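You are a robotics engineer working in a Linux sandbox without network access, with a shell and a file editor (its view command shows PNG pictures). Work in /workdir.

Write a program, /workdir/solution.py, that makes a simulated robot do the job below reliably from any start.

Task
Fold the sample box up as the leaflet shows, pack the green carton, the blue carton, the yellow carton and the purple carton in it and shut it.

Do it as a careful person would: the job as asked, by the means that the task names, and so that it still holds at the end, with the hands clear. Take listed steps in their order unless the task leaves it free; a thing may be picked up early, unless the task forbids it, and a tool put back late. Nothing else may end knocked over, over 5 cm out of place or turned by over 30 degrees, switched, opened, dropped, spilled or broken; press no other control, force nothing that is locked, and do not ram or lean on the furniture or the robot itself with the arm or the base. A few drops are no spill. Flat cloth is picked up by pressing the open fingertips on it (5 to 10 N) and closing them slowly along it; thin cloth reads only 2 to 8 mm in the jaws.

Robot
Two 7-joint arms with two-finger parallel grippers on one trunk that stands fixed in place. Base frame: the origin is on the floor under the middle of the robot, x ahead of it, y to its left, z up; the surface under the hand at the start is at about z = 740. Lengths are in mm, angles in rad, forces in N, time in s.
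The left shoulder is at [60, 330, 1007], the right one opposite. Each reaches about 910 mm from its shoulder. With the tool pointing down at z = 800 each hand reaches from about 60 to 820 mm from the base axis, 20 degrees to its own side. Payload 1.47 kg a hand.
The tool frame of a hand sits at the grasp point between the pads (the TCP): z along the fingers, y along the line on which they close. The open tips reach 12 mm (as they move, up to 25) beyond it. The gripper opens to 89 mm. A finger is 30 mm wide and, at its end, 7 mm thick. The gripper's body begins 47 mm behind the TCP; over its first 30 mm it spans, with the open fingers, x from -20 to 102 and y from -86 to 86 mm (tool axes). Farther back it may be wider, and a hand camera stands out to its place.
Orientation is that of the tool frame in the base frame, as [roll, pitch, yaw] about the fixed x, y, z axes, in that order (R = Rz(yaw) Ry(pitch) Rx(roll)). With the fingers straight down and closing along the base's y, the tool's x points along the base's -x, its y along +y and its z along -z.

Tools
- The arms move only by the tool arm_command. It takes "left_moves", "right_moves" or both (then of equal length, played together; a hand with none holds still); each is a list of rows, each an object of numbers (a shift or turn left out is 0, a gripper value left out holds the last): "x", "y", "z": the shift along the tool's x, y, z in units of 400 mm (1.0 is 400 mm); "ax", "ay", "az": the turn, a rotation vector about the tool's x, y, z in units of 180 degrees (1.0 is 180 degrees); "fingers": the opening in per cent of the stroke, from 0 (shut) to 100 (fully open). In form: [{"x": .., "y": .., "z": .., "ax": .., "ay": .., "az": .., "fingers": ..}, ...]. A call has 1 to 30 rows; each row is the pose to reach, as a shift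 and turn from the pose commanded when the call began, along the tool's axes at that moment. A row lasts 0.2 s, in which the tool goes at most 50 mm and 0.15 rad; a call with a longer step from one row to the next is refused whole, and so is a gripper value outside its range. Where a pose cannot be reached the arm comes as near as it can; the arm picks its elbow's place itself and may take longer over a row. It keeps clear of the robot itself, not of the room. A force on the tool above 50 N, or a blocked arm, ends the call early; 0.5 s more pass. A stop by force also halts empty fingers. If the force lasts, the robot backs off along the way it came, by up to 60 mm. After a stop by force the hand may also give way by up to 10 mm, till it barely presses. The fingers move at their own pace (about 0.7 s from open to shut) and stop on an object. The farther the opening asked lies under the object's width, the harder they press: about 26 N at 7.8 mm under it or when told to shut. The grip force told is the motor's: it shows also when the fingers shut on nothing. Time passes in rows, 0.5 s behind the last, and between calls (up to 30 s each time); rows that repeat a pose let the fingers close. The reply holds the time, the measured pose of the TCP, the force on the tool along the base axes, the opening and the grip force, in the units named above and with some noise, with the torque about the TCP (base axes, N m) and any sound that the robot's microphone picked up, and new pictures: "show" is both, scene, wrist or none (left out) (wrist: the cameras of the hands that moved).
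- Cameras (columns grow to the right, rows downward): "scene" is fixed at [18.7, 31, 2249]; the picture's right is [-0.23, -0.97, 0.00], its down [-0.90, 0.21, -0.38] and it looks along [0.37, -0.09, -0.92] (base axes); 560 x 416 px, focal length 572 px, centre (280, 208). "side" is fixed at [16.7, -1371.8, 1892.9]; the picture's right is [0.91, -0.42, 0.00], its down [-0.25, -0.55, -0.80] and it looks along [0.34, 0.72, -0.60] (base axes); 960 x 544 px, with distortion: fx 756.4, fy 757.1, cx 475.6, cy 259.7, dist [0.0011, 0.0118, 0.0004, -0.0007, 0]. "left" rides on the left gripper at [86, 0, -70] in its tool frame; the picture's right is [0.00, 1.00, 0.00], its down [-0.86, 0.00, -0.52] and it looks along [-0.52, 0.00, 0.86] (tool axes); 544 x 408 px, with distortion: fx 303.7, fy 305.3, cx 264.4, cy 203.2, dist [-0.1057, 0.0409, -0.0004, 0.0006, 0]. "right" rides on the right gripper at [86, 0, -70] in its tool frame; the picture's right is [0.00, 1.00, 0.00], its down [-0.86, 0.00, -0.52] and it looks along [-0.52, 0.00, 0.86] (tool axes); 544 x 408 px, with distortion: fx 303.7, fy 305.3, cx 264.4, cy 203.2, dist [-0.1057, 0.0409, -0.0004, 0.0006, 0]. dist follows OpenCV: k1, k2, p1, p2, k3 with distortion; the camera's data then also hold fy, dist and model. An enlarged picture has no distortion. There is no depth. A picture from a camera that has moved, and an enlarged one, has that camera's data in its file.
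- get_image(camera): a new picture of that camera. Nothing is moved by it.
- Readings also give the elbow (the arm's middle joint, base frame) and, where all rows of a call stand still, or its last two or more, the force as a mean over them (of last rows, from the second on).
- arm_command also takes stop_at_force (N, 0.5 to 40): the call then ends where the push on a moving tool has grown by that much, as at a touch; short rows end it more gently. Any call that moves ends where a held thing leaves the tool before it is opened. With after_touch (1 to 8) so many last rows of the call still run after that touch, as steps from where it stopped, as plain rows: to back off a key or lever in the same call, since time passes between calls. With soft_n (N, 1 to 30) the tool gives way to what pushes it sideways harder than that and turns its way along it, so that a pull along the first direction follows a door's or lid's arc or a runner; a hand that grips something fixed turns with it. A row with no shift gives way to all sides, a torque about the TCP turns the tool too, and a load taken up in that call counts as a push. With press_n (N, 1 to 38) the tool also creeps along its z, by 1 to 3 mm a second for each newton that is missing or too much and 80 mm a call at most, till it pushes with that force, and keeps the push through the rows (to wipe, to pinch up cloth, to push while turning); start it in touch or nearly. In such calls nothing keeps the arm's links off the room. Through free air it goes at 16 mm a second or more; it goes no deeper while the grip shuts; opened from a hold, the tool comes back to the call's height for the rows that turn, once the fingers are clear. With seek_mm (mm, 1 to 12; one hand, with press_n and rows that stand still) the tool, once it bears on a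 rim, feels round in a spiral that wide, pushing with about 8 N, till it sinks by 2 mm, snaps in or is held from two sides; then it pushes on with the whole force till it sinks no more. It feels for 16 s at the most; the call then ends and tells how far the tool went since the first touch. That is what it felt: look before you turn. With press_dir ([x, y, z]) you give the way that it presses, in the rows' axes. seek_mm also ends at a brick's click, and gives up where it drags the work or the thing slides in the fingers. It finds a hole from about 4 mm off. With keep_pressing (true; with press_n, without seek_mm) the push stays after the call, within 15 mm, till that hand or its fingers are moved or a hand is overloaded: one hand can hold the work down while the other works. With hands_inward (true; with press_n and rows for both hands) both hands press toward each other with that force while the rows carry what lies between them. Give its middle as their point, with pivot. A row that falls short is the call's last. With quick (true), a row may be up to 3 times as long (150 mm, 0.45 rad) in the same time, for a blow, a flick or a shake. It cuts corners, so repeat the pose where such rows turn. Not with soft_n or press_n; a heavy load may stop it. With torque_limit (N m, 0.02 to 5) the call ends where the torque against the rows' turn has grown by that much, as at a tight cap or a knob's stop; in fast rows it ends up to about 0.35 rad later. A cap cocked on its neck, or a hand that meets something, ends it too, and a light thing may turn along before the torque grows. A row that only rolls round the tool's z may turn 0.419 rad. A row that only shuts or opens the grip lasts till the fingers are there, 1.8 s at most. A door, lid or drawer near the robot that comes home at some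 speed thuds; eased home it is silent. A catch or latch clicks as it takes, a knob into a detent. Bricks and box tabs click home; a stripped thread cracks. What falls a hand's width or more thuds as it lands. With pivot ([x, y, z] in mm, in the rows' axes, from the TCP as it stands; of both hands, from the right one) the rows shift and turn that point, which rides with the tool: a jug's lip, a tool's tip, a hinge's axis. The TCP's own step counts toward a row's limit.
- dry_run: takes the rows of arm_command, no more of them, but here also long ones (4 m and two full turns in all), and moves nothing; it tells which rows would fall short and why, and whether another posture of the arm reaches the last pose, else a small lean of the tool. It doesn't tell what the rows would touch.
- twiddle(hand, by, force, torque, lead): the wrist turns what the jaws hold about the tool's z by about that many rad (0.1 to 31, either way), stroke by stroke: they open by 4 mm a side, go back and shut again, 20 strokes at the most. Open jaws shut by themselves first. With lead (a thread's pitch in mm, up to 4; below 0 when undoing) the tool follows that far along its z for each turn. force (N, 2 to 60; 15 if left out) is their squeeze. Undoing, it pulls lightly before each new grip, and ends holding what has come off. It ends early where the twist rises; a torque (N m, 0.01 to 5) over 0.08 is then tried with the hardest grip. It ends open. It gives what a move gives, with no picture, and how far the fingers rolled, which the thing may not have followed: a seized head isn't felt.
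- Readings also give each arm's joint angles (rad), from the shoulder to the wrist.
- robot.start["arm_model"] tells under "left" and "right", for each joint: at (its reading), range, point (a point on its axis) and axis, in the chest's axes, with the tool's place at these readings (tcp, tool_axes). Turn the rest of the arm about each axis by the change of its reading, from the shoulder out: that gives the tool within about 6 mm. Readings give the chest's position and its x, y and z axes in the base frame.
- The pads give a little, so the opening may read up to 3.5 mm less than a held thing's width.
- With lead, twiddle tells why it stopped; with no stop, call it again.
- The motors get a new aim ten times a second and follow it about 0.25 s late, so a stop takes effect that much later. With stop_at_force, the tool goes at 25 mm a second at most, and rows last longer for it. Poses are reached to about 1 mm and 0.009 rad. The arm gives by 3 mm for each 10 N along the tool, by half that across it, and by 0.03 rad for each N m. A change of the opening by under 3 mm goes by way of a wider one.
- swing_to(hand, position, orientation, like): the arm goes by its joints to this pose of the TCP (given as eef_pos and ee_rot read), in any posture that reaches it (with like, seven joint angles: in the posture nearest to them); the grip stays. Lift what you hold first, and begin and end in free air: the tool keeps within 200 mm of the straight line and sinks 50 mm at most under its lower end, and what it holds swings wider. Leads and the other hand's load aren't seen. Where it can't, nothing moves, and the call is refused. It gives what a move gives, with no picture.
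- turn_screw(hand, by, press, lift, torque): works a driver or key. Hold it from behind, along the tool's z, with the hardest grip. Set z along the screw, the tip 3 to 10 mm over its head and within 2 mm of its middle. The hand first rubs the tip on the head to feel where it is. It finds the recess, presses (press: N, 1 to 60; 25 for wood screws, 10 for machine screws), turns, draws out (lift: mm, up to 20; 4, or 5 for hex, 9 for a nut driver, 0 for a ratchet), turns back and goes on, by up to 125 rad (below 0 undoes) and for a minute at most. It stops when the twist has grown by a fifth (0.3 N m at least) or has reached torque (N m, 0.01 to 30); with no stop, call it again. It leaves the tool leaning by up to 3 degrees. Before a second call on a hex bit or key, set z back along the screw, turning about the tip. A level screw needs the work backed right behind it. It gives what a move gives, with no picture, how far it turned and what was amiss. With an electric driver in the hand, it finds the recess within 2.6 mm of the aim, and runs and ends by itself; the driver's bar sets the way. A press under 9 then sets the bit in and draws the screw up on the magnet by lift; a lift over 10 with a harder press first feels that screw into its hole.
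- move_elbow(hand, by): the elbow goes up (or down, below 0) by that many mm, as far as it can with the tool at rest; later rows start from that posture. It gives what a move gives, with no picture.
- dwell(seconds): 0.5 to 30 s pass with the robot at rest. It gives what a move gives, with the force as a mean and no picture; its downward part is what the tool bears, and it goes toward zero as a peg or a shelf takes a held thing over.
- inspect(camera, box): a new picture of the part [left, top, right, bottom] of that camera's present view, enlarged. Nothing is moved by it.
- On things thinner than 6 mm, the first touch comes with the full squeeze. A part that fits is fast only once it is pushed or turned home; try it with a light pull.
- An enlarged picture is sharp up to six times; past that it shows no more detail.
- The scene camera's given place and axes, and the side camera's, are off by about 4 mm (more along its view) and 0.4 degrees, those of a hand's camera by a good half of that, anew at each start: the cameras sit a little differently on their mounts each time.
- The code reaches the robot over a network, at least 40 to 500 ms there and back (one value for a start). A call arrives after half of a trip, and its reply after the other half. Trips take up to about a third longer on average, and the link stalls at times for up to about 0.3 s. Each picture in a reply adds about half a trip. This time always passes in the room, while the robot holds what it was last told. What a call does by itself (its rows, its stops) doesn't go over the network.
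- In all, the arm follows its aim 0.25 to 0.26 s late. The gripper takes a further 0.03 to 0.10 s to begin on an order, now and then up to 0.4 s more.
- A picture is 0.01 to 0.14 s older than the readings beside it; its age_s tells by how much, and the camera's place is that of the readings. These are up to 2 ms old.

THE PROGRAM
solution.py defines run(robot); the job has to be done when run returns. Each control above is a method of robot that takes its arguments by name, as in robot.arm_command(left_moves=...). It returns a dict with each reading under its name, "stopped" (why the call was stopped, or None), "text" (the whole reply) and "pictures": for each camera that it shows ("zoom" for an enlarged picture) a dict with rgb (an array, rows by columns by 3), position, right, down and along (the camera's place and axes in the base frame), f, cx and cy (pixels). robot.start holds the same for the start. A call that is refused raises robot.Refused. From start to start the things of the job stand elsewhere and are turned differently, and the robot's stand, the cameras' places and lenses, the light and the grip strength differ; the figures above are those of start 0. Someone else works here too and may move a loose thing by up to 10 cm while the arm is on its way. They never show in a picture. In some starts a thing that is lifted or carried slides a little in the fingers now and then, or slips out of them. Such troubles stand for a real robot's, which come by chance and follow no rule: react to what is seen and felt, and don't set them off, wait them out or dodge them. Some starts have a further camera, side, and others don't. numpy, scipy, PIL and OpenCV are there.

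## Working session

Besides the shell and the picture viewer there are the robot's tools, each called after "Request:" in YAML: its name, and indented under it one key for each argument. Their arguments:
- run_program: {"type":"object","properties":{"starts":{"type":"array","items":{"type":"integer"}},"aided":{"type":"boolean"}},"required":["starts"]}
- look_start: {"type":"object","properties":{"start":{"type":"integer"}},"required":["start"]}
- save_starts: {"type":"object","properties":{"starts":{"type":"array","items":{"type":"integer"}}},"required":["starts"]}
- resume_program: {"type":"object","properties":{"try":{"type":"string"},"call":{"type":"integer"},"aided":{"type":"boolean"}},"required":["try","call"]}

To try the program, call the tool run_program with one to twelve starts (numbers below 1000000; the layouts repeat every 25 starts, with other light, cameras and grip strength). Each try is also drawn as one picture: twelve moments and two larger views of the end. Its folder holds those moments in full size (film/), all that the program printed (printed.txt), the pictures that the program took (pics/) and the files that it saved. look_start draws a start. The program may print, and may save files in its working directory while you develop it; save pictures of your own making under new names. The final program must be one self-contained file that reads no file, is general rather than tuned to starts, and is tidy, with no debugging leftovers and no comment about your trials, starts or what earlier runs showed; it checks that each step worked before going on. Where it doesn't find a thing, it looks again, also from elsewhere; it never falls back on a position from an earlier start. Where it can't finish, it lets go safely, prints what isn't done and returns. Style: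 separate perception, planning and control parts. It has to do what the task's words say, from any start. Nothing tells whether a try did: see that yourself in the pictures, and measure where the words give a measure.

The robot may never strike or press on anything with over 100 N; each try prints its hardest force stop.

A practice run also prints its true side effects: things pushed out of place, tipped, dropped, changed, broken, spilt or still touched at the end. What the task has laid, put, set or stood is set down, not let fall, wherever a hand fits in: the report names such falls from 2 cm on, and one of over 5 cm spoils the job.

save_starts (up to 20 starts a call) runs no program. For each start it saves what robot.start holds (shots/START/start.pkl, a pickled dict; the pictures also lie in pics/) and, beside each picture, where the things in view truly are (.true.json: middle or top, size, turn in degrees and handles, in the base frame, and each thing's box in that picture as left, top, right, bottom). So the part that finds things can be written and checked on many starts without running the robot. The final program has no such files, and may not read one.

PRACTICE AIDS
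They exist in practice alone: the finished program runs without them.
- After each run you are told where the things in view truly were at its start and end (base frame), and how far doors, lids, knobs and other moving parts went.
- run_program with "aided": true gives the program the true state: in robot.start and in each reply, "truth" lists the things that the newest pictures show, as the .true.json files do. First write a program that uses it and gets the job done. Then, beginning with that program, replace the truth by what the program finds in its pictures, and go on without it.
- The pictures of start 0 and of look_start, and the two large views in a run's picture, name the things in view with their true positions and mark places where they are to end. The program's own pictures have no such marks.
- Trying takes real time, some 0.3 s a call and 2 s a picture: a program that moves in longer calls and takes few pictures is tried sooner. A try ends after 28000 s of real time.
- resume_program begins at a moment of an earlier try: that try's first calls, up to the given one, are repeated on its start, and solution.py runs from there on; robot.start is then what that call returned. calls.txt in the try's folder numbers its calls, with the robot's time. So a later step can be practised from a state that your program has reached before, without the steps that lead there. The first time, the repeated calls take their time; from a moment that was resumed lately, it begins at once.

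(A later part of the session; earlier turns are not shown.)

```bash
cd /workdir; sed -n 620,1200p solution.py
```

```text
def frames_between(stops):
    frames = [stops[0]]
    for a, b in zip(stops, stops[1:]):
        start, end, turn = a.to_base(MIDDLE), b.to_base(MIDDLE), wrap(b.yaw - a.yaw)
        count = math.ceil(max(np.linalg.norm(end - start) / 20, abs(turn) / 5, 1))
        frames += [centred(start + (end - start) * k / count, a.yaw + turn * k / count) for k in range(1, count + 1)]
    return frames


class Drag:
    """One slide of the box, squeezed between a pad of each hand at two opposite edges."""

    SLANT = 55

    def __init__(self, frame, goal, pivot, edges):
        ends = sorted((vec(*end, 0) for end in edges), key=lambda end: frame.to_base(end)[1])
        way = unit(ends[1] - ends[0])
        self.grips = {"right": (ends[0], -way), "left": (ends[1], way)}
        self.camera = np.cross(way, Z)
        self.slant = wrap(azimuth(frame.R @ way) - 90)
        turn = wrap(goal.yaw - frame.yaw)
        part = np.clip(turn, min(0, -self.SLANT - self.slant), max(0, self.SLANT - self.slant))
        self.left_to_turn = abs(turn - part)
        stops = [centred(pivot, frame.yaw), centred(pivot, frame.yaw + part)] if abs(turn) > 12 else []
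        self.frames = frames_between([frame, *stops] + [goal] * (not self.left_to_turn))

    def pose(self, hand, frame, gap, height):
        end, out = self.grips[hand]
        return frame.tip(end + out * gap + Z * height, leaning(out, 6, self.camera), 40, out)

    def feasible(self):
        return abs(self.slant) < self.SLANT + 5 and all(
            reaches(hand, self.pose(hand, frame, 12, 0)) for hand in HANDS for frame in self.frames)

    def swept(self, folds):
        solids = [solid for frame in self.frames for solid in box_solids(frame, folds).values()]
        for frame, gap in [(frame, 0) for frame in self.frames] + [(self.frames[0], 12), (self.frames[-1], 12)]:
            solids += [frame.to_base(end + out * (gap + 6) + cuboid((-16, -16, 0), (16, 16, 0)))
                       for end, out in self.grips.values()]
        return solids


class Tow:
    """The slide of the box to the goal once its front wall is locked: one hand pinches that wall's top."""

    def __init__(self, frame, goal):
        self.frames = frames_between([frame, goal])
        self.hand = "left" if wrap(frame.yaw - goal.yaw) > 0 else "right"

    def pose(self, frame, width, height=0):
        return frame.tip((0, -55.5, 26.5 + height), leaning(X, 0, -SIGN[self.hand] * X), width)

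    def swept(self, folds):
        return [solid for frame in self.frames for solid in box_solids(frame, folds).values()]


def plan_drags(frame, goal, bench, edges):
    """The slides that bring the box to the goal; it is turned where it clears plate and leaflet."""
    pivot = vec(min(max(bench.front + 150, ROBOT_PLATE_X + BLANK_RADIUS), bench.back - BLANK_RADIUS), goal.y)
    drags = []
    while not drags or drags[-1].left_to_turn:
        options = [drag for drag in (Drag(frame, goal, pivot, e) for e in edges) if drag.feasible()]
        if not options or len(drags) > 4:
            raise Trouble("the box lies where the hands can't slide it")
        drags.append(min(options, key=lambda drag: round(drag.left_to_turn, 3)))
        frame = drags[-1].frames[-1]
    return drags


def working_zone(bench, goal, swept):
    """The part of the bench that the box and the fingers pass over."""
    room = [goal.to_base(cuboid((-203, -115, 0), (203, 115, 0))), goal.to_base(cuboid((-165, -160, 0), (165, 250, 0)))]
    return bench.plan.grown(bench.plan.footprint(swept + room), 8)


class Grip:
    """A way to hold a carton from above: by its ends or its sides, the wrist leaning to gain reach.
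    The fingers come down open by gap more than the carton needs."""

    def __init__(self, hand, turn, lean=0, gap=18):
        camera = rot_z(turn) @ X
        self.hand, self.axes, self.gap = hand, leaning(camera, lean, camera), gap
        self.span = CARTON[1] if turn % 180 == 0 else CARTON[0]

    def pose(self, carton, height, gap):
        return carton.tip((0, 0, 7 + height), self.axes, self.span).opened(self.span + gap)

    def fits(self, carton, obstacles, bench):
        pose, half = self.pose(carton, 0, 0), (self.span + self.gap) / 2
        tips = [pose.p + pose.R @ (x, s * y, 12) for x in (-15, 0, 15) for y in np.linspace(self.span / 2 + 4, half + 11, 4)
                for s in (-1, 1)]
        hulls = [cv2.convexHull(solid[:, :2].astype(np.float32)) for solid in obstacles]
        body = [pose.p + pose.R @ (x, y, 0) for x, y in ((55, -20), (55, 20), (-15, -50), (-15, 50), (20, -50), (20, 50))]
        return (reaches(self.hand, self.pose(carton, 60, 0)) and not bench.is_tall(body + tips)
                and all(cv2.pointPolygonTest(hull, (p[0], p[1]), True) < -3 for hull in hulls for p in tips))


def carton_grips(carton, obstacles, bench, turns=(0, 180, 90, 270)):
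    """The grips that fit a carton as it lies, best first."""
    hands = HANDS if carton.y > -20 else HANDS[::-1]
    grips = [Grip(hand, turn, lean, gap) for gap in (18, 8) for hand in hands for lean in (0, -6, 6, -12, 12)
             for turn in turns]
    return [grip for grip in grips if grip.fits(carton, obstacles, bench)]


def slot_frame(box, name, grip=None):
    """Where a carton goes in the box, turned so that the hand's camera faces the lid."""
    frame = Frame(*box.to_base((*SLOTS[name], 0))[:2], box.yaw + 90)
    return frame.moved(0, 0, 180) if grip and grip.axes[0, 0] < 0 else frame


def plan_parking(carton, others, obstacles, bench, zone):
    """A grip and the nearest free place outside the zone from which the carton can be packed."""
    plan = bench.plan
    free = (bench.bare & (zone == 0) & (plan.grown(plan.footprint(others), 32) == 0)).astype(np.uint8)
    places = []
    for yaw, room in ((0, (56, 86)), (90, (86, 56))):
        fitting = cv2.erode(free, np.ones([int(n / plan.cell) for n in room], np.uint8), borderValue=0)
        places += [Frame(x, y, yaw) for x, y, _ in plan.points[::5, ::5][fitting[::5, ::5] > 0]]
    places.sort(key=lambda place: math.hypot(place.x - carton.x, place.y - carton.y))
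    grips = carton_grips(carton, others + obstacles, bench)
    for place in places if grips else ():
        for grip, frame in itertools.product(grips, (place, place.moved(0, 0, 180))):
            if grip.fits(frame, others + obstacles, bench) and any(
                    Grip(hand, turn).fits(place, others, bench) for hand in HANDS for turn in (0, 180)):
                return grip, frame
    raise Trouble("there is no way to put a carton aside")


def way_round(box, grip, start, goal):
    """The frames by which a carton gets from start to goal without meeting the raised lid."""
    def cost(way):
        total = 0
        for a, b in zip([start, *way], way):
            x, y, _ = box.from_base(np.linspace(a.origin, b.origin, 40)).T
            total += 1 + np.linalg.norm(b.origin - a.origin) * (1 + 50 * np.mean((np.abs(x) < 185) & (y > 70) & (y < 262)))
        return total

    corners = []
    for place in itertools.product((-200, 200), (30, 275), (0,)):
        frames = [Frame(*box.to_base(place)[:2], yaw) for yaw in (start.yaw, goal.yaw)]
        corners += [frame for frame in frames if reaches(grip.hand, grip.pose(frame, CARRY_HEIGHT, 0))][:1]
    return min(([*via, goal] for n in range(4) for via in itertools.permutations(corners, n)), key=cost)


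def lid_point(along, under, opening):
    """Y and Z of a point that far from the lid's hinge and under it, the lid open by that angle."""
    return vec(59 - along * cosd(opening) - under * sind(opening), 36.6 + along * sind(opening) - under * cosd(opening))


def lid_edge(folds):
    """Y and Z of the lid's free edge."""
    return Frame(0, 0, 0).from_base(box_solids(Frame(0, 0, 0), folds)["lid"][1])[1:]

# =============================================================================
# Control
# =============================================================================

class Kinematics:
    """Joint angles of one arm for a pose, with the elbow kept up."""

    def __init__(self, model, chest, chest_axes):
        self.at, self.range = vec(*model["at"]), np.array(model["range"])
        self.points = np.array(model["point"]) @ chest_axes + chest
        self.axes = np.array(model["axis"]) @ chest_axes
        self.tcp = np.array(model["tcp"]) @ chest_axes + chest
        self.tool = (np.array(model["tool_axes"]) @ chest_axes).T

    def forward(self, q):
        p, R = self.tcp, self.tool
        for i in range(6, -1, -1):
            turn = Rotation.from_rotvec(unit(self.axes[i]) * (q[i] - self.at[i])).as_matrix()
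            p, R = self.points[i] + turn @ (p - self.points[i]), turn @ R
        return p, R

    def inverse(self, pose):
        def error(q):
            p, R = self.forward(q)
            return np.r_[p - pose.p, 200 * Rotation.from_matrix(R @ pose.R.T).as_rotvec(), 5 * q[2]]

        return least_squares(error, vec(0, 0, 0, 1.8, 0, 1.2, 0), bounds=self.range.T).x


class Arms:
    """Moves the hands through absolute poses and keeps the latest readings."""

    def __init__(self, robot):
        start = robot.start
        self.robot, self.reading, self.clicks = robot, dict(start), 0
        self.kinematics = {h: Kinematics(start["arm_model"][h], vec(*start["chest position"]),
                                         np.array(start["chest axes"])) for h in HANDS}
        self.aim = {h: self.pose(h) for h in HANDS}

    def pose(self, hand):
        R = Rotation.from_euler("xyz", self.reading[hand + "_ee_rot"]).as_matrix()
        return Pose(self.reading[hand + "_eef_pos"], R)

    def force(self, hand):
        return vec(*self.reading[hand + "_force"])

    def width(self, hand):
        return self.reading[hand + "_width"]

    def fingertip(self, hand, pad=None):
        pose, width = self.pose(hand), self.width(hand)
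        p = pose.p + pose.R[:, 2] * tip_reach(width)
        if pad is not None:
            p += pose.R[:, 1] * np.sign(pose.R[:, 1] @ vec(pad)) * width / 2
        return p

    def solids(self, looking):
        """Rough shapes of what may hide the bench from a hand's camera."""
        solids = []
        for hand in HANDS:
            pose, gap, tip = self.pose(hand), self.width(hand) / 2, tip_reach(self.width(hand))
            shapes = [np.vstack([cuboid((-15, gap, tip), (15, gap + 7, tip)),
                                 cuboid((-17, gap, tip - 45), (17, gap + 22, tip - 45))]),
                      np.vstack([cuboid((-19, gap, tip - 35), (19, gap + 24, tip - 35)),
                                 cuboid((-20, 12, -47), (20, gap / 2 + 55, -47))])]
            shapes += [shape * (1, -1, 1) for shape in shapes]
            if hand != looking:
                shapes += [cuboid((-45, -55, -z - 50), (45, 55, -z)) for z in range(47, 250, 50)]
                shapes += [cuboid((0, -22, -115), (108, 22, -50)), cuboid((-55, -18, -118), (0, 18, -72))]
                forearm = np.linspace(pose.p - WRIST * pose.R[:, 2], self.reading[hand + "_elbow"], 6)
                solids += [cuboid(p - 55, p + 55) for p in forearm]
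            solids += [pose.p + shape @ pose.R.T for shape in shapes]
        return solids

    def take(self, reply):
        self.reading.update(reply)
        self.clicks += sum(line.count("click") for line in re.findall(r"heard.*", reply["text"]))
        return reply

    def wait(self, seconds):
        self.take(self.robot.dwell(seconds=seconds))

    def swing(self, hand, pose):
        """Go by the joints, into the elbow-up posture. Returns whether the robot agreed."""
        try:
            self.take(self.robot.swing_to(hand=hand, position=pose.p.tolist(),
                                          orientation=Rotation.from_matrix(pose.R).as_euler("xyz").tolist(),
                                          like=self.kinematics[hand].inverse(pose).tolist()))
        except self.robot.Refused:
            return False
        self.aim[hand] = pose.opened(None)
        self.trim(hand)
        return True

    def move(self, paths, step=48.0, rest=0, carrying=False, **options):
        """Play {hand: pose or list of poses} together, at most step mm a row, and rest for some rows.
        Card that springs out from between the fingers ends a call and resets both aims; unless
        something is being carried, the move then goes on. Returns whether a wanted touch ended it."""
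        rows = self._rows(paths, step, rest)
        while any(rows.values()):
            part = {h: r[:30] for h, r in rows.items()}
            moves = {h + "_moves": [self._row(self.aim[h], pose) for pose in r] for h, r in part.items()}
            reply = self.take(self.robot.arm_command(**moves, **options))
            if reply["stopped"]:
                if "as much as was asked" in reply["stopped"]:
                    self.trim(*rows)
                    return True
                meant = dict(self.aim)
                self.settle(*HANDS)
                if carrying or "left the tool" not in reply["stopped"]:
                    raise Setback(reply["stopped"])
                done = int(re.search(r"row (\d+)", reply["text"]).group(1))
                left = {h: r[min(done, len(r) - 1):] for h, r in rows.items()}
                for hand in set(HANDS) - set(rows):
                    self.move({hand: meant[hand]}, step=8)
            elif "out of reach" in reply["text"]:
                self.settle(*rows)
                raise Setback("a hand could not reach its place")
            else:
                self.aim.update({h: r[-1] for h, r in part.items()})
                left = {h: r[30:] for h, r in rows.items()}
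            rows = self._rows(left, step + 0.01, 0)
        return False

    def settle(self, *hands):
        """Take the measured pose as the commanded one."""
        self.aim.update({h: self.pose(h) for h in hands})

    def trim(self, *hands):
        """Correct the aim of a hand at rest by its readings; a turn within the arm's accuracy is ignored."""
        for hand in hands:
            pose, aim = self.pose(hand), self.aim[hand]
            astray = Rotation.from_matrix(pose.R @ aim.R.T).magnitude() > 0.011
            self.aim[hand] = Pose(pose.p, pose.R if astray else aim.R)

    def _rows(self, paths, step, rest):
        paths = {h: p if isinstance(p, list) else [p] for h, p in paths.items()}
        last = {h: self.aim[h] for h in paths}
        rows = {h: [] for h in paths}
        for i in range(max(map(len, paths.values()), default=0)):
            goal = {h: p[min(i, len(p) - 1)] for h, p in paths.items()}
            turns = {h: Rotation.from_matrix(last[h].R.T @ goal[h].R).as_rotvec() for h in paths}
            count = max(1, *(math.ceil(max(np.linalg.norm(goal[h].p - last[h].p) / step,
                                           np.linalg.norm(turns[h]) / 0.145) - 1e-6) for h in paths))
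            for h in paths:
                for k in np.arange(1, count + 1) / count:
                    rows[h].append(Pose(last[h].p + k * (goal[h].p - last[h].p),
                                        last[h].R @ Rotation.from_rotvec(k * turns[h]).as_matrix(), goal[h].width))
            last = goal
        return {h: r + r[-1:] * rest for h, r in rows.items()}

    @staticmethod
    def _row(origin, pose):
        shift = origin.R.T @ (pose.p - origin.p) / 400
        turn = Rotation.from_matrix(origin.R.T @ pose.R).as_rotvec() / math.pi
        row = dict(zip(("x", "y", "z", "ax", "ay", "az"), np.r_[shift, turn].tolist()))
        if pose.width is not None:
            row["fingers"] = float(np.clip(100 * pose.width / STROKE, 0, 100))
        return row


class Hold:
    """Shut fingers that press a panel on the bench. The aim lies deeper by what the arm gives."""

    def __init__(self, box, at, axes):
        self.box, self.at, self.axes, self.load = box, at, axes, 0.0

    def pose(self, load, height=0.0):
        give = vec(0, -0.17, -0.58) - 0.27 * self.axes[:, 2] * (1, 1, 0)
        return self.box.tip(vec(*self.at, CARD + 9 * abs(self.axes[2, 0]) + height) + load * give, self.axes, 0)


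class Hands(Arms):
    """Going about over the bench, holding the box down, sliding it, and carrying cartons."""

    def __init__(self, robot):
        super().__init__(robot)
        self.holds, self.load = {}, None

    def route(self, hand, goal, clearance):
        """Up, across with the fingertips this high, and down; the wrist turns the way it can."""
        up, over = self.aim[hand].opened(None).at_least(clearance), goal.at_least(clearance)
        turn = wrap(azimuth(wrist_offset(hand, over)) - azimuth(wrist_offset(hand, up))) \
            + heading(hand, over) - heading(hand, up)
        half = rot_z(turn / 2) @ up.R
        tilt = Rotation.from_matrix(rot_z(-turn / 2) @ over.R @ half.T).as_rotvec()
        middle = Pose((up.p + over.p) / 2, Rotation.from_rotvec(tilt / 2).as_matrix() @ half, goal.width)
        return [up, middle, over, goal]

    def travel(self, goals, clearance=110, carrying=False, felt=40):
        """Go to these poses; below a certain height, the way down is felt for."""
        above = {h: goal.at_least(felt) for h, goal in goals.items()}
        self.move({h: self.route(h, goal, clearance) for h, goal in above.items()}, rest=1, carrying=carrying)
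        if any(np.linalg.norm(self.pose(h).p - goal.p) > 12 for h, goal in above.items()):
            raise Setback("a hand did not get where it was sent")
        self.trim(*goals)
        if any(above[h].p[2] > goal.p[2] for h, goal in goals.items()):
            if self.move(goals, step=5, stop_at_force=7):
                raise Setback("the fingers came down on something")
            self.trim(*goals)

    def resting(self, hand):
        return np.linalg.norm(self.aim[hand].p - rest_pose(hand).p) < 20

    def retire(self, *hands):
        """Let go and wait aside. An arm that is twisted, or can't get there straight, goes by its joints."""
        for hand in hands:
            self.release(hand)
        with contextlib.suppress(Setback):
            self.move({h: self.route(h, rest_pose(h), 175) for h in hands if not self.resting(h)})
        for hand in hands:
            twisted = abs(self.reading[hand + "_joint angles"][2]) > 0.9 and not self.holds and not self.load
            if twisted or not self.resting(hand):
                with contextlib.suppress(Setback):
                    self.move({hand: self.aim[hand].at_least(175)})
                self.swing(hand, rest_pose(hand))
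        if not all(map(self.resting, hands)):
            raise Setback("a hand can't get out of the way")

    def back_off(self):
        """After a setback: put a carton back, ease off the box, open the hands a little and lift them."""
        with contextlib.suppress(Setback):
            if self.load and self._has(self.load[0]):
                grip, floor, trail = self.load
                self.move({grip.hand: self.aim[grip.hand].at_least(CARRY_HEIGHT)}, step=20)
                self.carry(grip, trail[::-1])
                self.put(grip, trail[0], floor, grip.gap)
        self.load = None
        for hand in HANDS:
            with contextlib.suppress(Setback):
                self.release(hand)
                self.move({hand: self.aim[hand].opened(self.width(hand) + 12)})
                self.move({hand: self.aim[hand].at_least(90)}, step=12)
        with contextlib.suppress(Setback):
            self.retire(*HANDS)

    def hold(self, hand, hold, force, clearance):
        self.release(hand)
        self.travel({hand: hold.pose(0, 11)}, clearance)
        self.holds[hand], hold.load = hold, 0.7 * force
        self.move({hand: [hold.pose(0), hold.pose(hold.load)]}, step=5, rest=2)
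        self.bear(hand, force)

    def bear(self, hand, force):
        hold = self.holds[hand]
        hold.load = min(hold.load + force - self.force(hand)[2], force + 12)
        self.move({hand: hold.pose(hold.load)}, step=4, rest=2)

    def holds_at(self, hand, at):
        return hand in self.holds and self.holds[hand].at == at

    def release(self, hand):
        if hand in self.holds:
            hold = self.holds.pop(hand)
            self.move({hand: [hold.pose(0), hold.pose(0, 12)]}, step=6)

    def slide(self, drag, clearance):
        first, last = drag.frames[0], drag.frames[-1]
        self.travel({h: drag.pose(h, first, 12, 8) for h in HANDS}, clearance)
        self.move({h: [drag.pose(h, first, gap, -0.7) for gap in (12, -7)] for h in HANDS}, step=4, rest=2)
        pushes = [self.force(h) @ first.R @ out for h, (_, out) in drag.grips.items()]
        if min(pushes) < 4:
            raise Setback("the box is not between the hands")
        z = {h: 0.5 + 0.25 * max(0, self.force(h)[2] - 10) for h in HANDS}
        self.move({h: [drag.pose(h, frame, -7, z[h]) for frame in drag.frames] for h in HANDS}, step=25)
        self.move({h: [drag.pose(h, last, 1, z[h]), drag.pose(h, last, 10, z[h] + 0.5)] for h in HANDS}, step=25)

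    def tow(self, tow, clearance):
        hand, first, last = tow.hand, tow.frames[0], tow.frames[-1]
        self.travel({hand: tow.pose(first, 30)}, clearance)
        self.move({hand: tow.pose(first, 5)}, rest=1)
        if self.width(hand) < 6.5:
            raise Setback("the front wall is not between the fingers")
        self.move({hand: [tow.pose(frame, 5) for frame in tow.frames]}, step=20, rest=1, carrying=True)
        self.move({hand: tow.pose(last, 24)})
        self.move({hand: tow.pose(last, 24, 25)}, step=15)

    def pick(self, grip, carton, floor):
        hand = grip.hand
        self.travel({hand: grip.pose(carton, floor, grip.gap)}, 60)
        self.move({hand: grip.pose(carton, floor, -8)}, rest=1)
        self._check_held(grip)
        self.load = grip, floor, [carton]
        self.move({hand: grip.pose(carton, CARRY_HEIGHT, -8)}, step=20, carrying=True)
        self._check_held(grip)

    def _has(self, grip):
        return -4.5 < self.width(grip.hand) - grip.span < 2.2

    def _check_held(self, grip):
        if not self._has(grip):
            raise Setback("the carton is not in the fingers")

    def carry(self, grip, frames):
        for frame in frames:
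            self.travel({grip.hand: grip.pose(frame, CARRY_HEIGHT, -8)}, 0, carrying=True)
            self._check_held(grip)
            self.load[2].append(frame)

    def lay_flat(self, box, x, y, inside):
        """Take a tipped carton by the sides of its upper part, and lay it down beside the box."""
        hand, span = "left" if x < 0 else "right", CARTON[0]
        take = box.tip((x, y, 41), leaning(X, 0, SIGN[hand] * (-X if inside else X)), span)
        down = box.tip((170 * SIGN[hand], 40, 5), leaning(-Y, 35, Y), span).opened(span - 8)
        self.travel({hand: take.opened(span + 34)}, felt=75)
        self.move({hand: take.opened(span - 8)}, rest=1)
        self._check_held(Grip(hand, 90))
        self.travel({hand: down.shifted(0, 0, 70)}, 86, carrying=True)
        self.move({hand: down}, step=4, carrying=True, stop_at_force=4)
        self.move({hand: self.aim[hand].opened(span + 34)})
        self.move({hand: self.aim[hand].at_least(110)}, step=20)

    def draw_over(self, hand, carton, shift):
        """Press the fingertips on a carton's top and draw it straight over the floor of the box.
        Returns whether it lay flat; if it didn't, it is left as it is."""
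        self.travel({hand: carton.tip((0, 0, 66), leaning(X, 0, X), 30)})
        self.move({hand: self.aim[hand]}, rest=22, press_n=7)
        self.trim(hand)
        flat = self.fingertip(hand)[2] < TABLE_Z + CARD + CARTON[2] + 8
        if flat:
            self.move({hand: self.aim[hand].shifted(shift + 2 * unit(shift))}, step=2, press_n=7)
            self.trim(hand)
        self.move({hand: self.aim[hand].at_least(75)}, step=15)
        return flat

    def put(self, grip, frame, floor, gap):
        """Set the carton down and let go. If it meets something on the way, lift it and return False."""
        hand, down = grip.hand, grip.pose(frame, floor - 0.5, -8)
        self.move({hand: down}, step=4, carrying=True, stop_at_force=5)
        if self.pose(hand).p[2] > down.p[2] + 11:
            self.move({hand: grip.pose(frame, CARRY_HEIGHT, -8)}, step=20, carrying=True)
            return False
        self.load = None
        self.move({hand: self.aim[hand].opened(grip.span + gap)})
        self.move({hand: self.aim[hand].at_least(50)}, step=20)
        return True


class Folder(Hands):
    """The strokes that fold the box, in its frame. A crease keeps about half of the angle that it
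    is bent to, so panels are folded well past where they are to stay."""

    def push_edge(self, hand, box, pad, out, force):
        """Press a pad on a cut edge with this force; pad(depth) is its pose. Returns the depth."""
        self.move({hand: [pad(-9), pad(force)]}, step=4, rest=2)
        return force + np.clip(force - self.force(hand) @ box.R @ out, -3, 3)

    def pry(self, hand, box, hinge, out, length, camera):
        """Lift a flat panel: the pad on its edge takes it up by friction."""
        def pad(distance, z):
            return box.tip(vec(*hinge, z) + out * distance, leaning(out, 6, camera), 45, out)

        self.travel({hand: pad(length + 9, 8)})
        depth = self.push_edge(hand, box, lambda d: pad(length - d, -0.4), out, 12)
        self.move({hand: [pad(length * cosd(a) - depth, length * sind(a) - 3 * sind(a) ** 2 - 0.3)
                          for a in range(0, 57, 4)] + [pad(length - 6, 0.77 * length)]}, step=4)

    def fold_over(self, hand, box, hinge, out, radius, camera, angle, seconds, approach):
        """Get under a raised panel, take it over to this angle and keep it there for a while."""
        def pad(distance, z):
            return box.tip(vec(*hinge, z) + out * distance, leaning(out, 6, camera), 45, out)

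        if approach:
            self.travel({hand: pad(radius + 16, 40)})
        arc = [pad(radius * cosd(a) + 1.5 * sind(a), 1.5 + radius * sind(a) - 1.5 * cosd(a))
               for a in np.linspace(22, angle, 16)]
        self.move({hand: [pad(radius + 14, 25), pad(radius + 14, 3), pad(radius + 3, 3)] + arc}, step=8)
        self.wait(seconds)
        way_out = [(-0.8, 0.8), (-0.3, 1.2), (0.5, 1.3), (1, 2.5)][angle < 150:]
        self.move({hand: [pad(radius * d, radius * z) for d, z in way_out]}, step=12)

    def fold_ear(self, hand, box, end):
        """Sweep an ear round to the inside, lifting its tip over the slot in the floor, and pinch it
        against its side wall. Returns whether it gave way."""
        def pad(x, y, z=9, width=32):
            return box.tip((SIGN[hand] * x, end * y, z), leaning(X, 0, Y), width, -SIGN[hand] * X)

        way = ((148, 62), (143, 81), (131, 94, 8, 39), (105, 95, 7, 39), (88, 87, 7, 39), (75, 75, 9, 39),
               (76, 65, 16, 39), (78, 57, 20, 39), (77, 48, 19), (77, 26))
        self.travel({hand: pad(148, 38)}, 60)
        self.move({hand: [pad(*p) for p in way]}, step=9)
        free = np.linalg.norm(self.force(hand)) < 6
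        if free:
            self.move({hand: [pad(109 - w, 26, 9, w) for w in (27, 21.5, 16, 11)]}, rest=3)
            self.move({hand: [pad(109 - w, 26, 9, w) for w in (16, 21.5, 27, 32)]}, step=15)
        self.move({hand: pad(77, 26, 60)}, step=15)
        return free

    def raise_front(self, box):
        """From beyond the bench's edge, stand the front wall up and bend its top inward."""
        def pad(y, z, lean=15):
            return box.tip((45, y, z), leaning(-Y, lean, X), 56, -Y)

        self.travel({"right": pad(-143, 12)})
        self.move({"right": [pad(-142, 2), pad(-139, -7), pad(-131, -7)]}, step=4, rest=1)
        way = ((-129.5, 2), (-126, 12), (-121, 21), (-113, 31), (-102, 41), (-88, 49), (-74, 55, 10), (-58, 59, 5),
               (-45, 58, 0), (-35, 51, 0), (-28, 43, 0), (-25, 37, 0))
        self.move({"right": [pad(*p) for p in way]}, step=7, rest=4)
        self.move({"right": [pad(-30, 50, 0), pad(-45, 66, 0), pad(-75, 72, 0), pad(-90, 100, 0)]}, step=15)

    def roll_front(self, box, curled):
        """Hook the inner wall down, pinch it to the front wall while lifting its tabs over the floor, and
        push them into the slots. A wall curled by an earlier go is stood up first. Returns whether the walls met."""
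        def pad(y, z, width=50, lean=28):
            return box.tip((50, y, z), leaning(-Y, lean, -X), width, Y)

        if curled:
            way = ((-78, 54, 36), (-50, 53, 36), (-30, 50, 36), (-30, 39, 34, 20), (-30, 29, 33, 8), (-31, 20, 33, -2),
                   (-33, 12, 35, -15))
        else:
            way = ((-100, 62), (-75, 66), (-56, 66), (-40, 60), (-29, 50), (-24, 38, 46, 22), (-24, 29, 44, 10),
                   (-26, 20, 44, -2), (-30, 11, 42, -15))
        self.travel({"right": pad(*way[0])})
        self.move({"right": [pad(*p) for p in way[1:]] + [pad(-35, 5, 38, -15)]}, step=5, rest=2)
        for y, z in ((-55, 14), (-55, 17), (-55, 20), (-56, 23), (-60, 19), (-66, 16)):
            self.move({"right": pad(y, z, 0, -15)}, step=5, rest=2)
            if self.width("right") < 15:
                break
        clicks, met = self.clicks, 8 < self.width("right") < 15 and self.fingertip("right")[2] < TABLE_Z + 28
        for z in range(9, -8, -4) if met else ():
            self.move({"right": pad(-56, z, 0, 0)}, step=4, rest=2)
            if self.clicks > clicks or self.force("right")[2] > 36 or self.fingertip("right")[2] < TABLE_Z + 4.5:
                break
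        self.move({"right": self.aim["right"].opened(self.width("right") + 12)})
        self.move({"right": [pad(-45, z, 22 if met else 44, 0) for z in (10, 70)]}, step=15)
        return met
```

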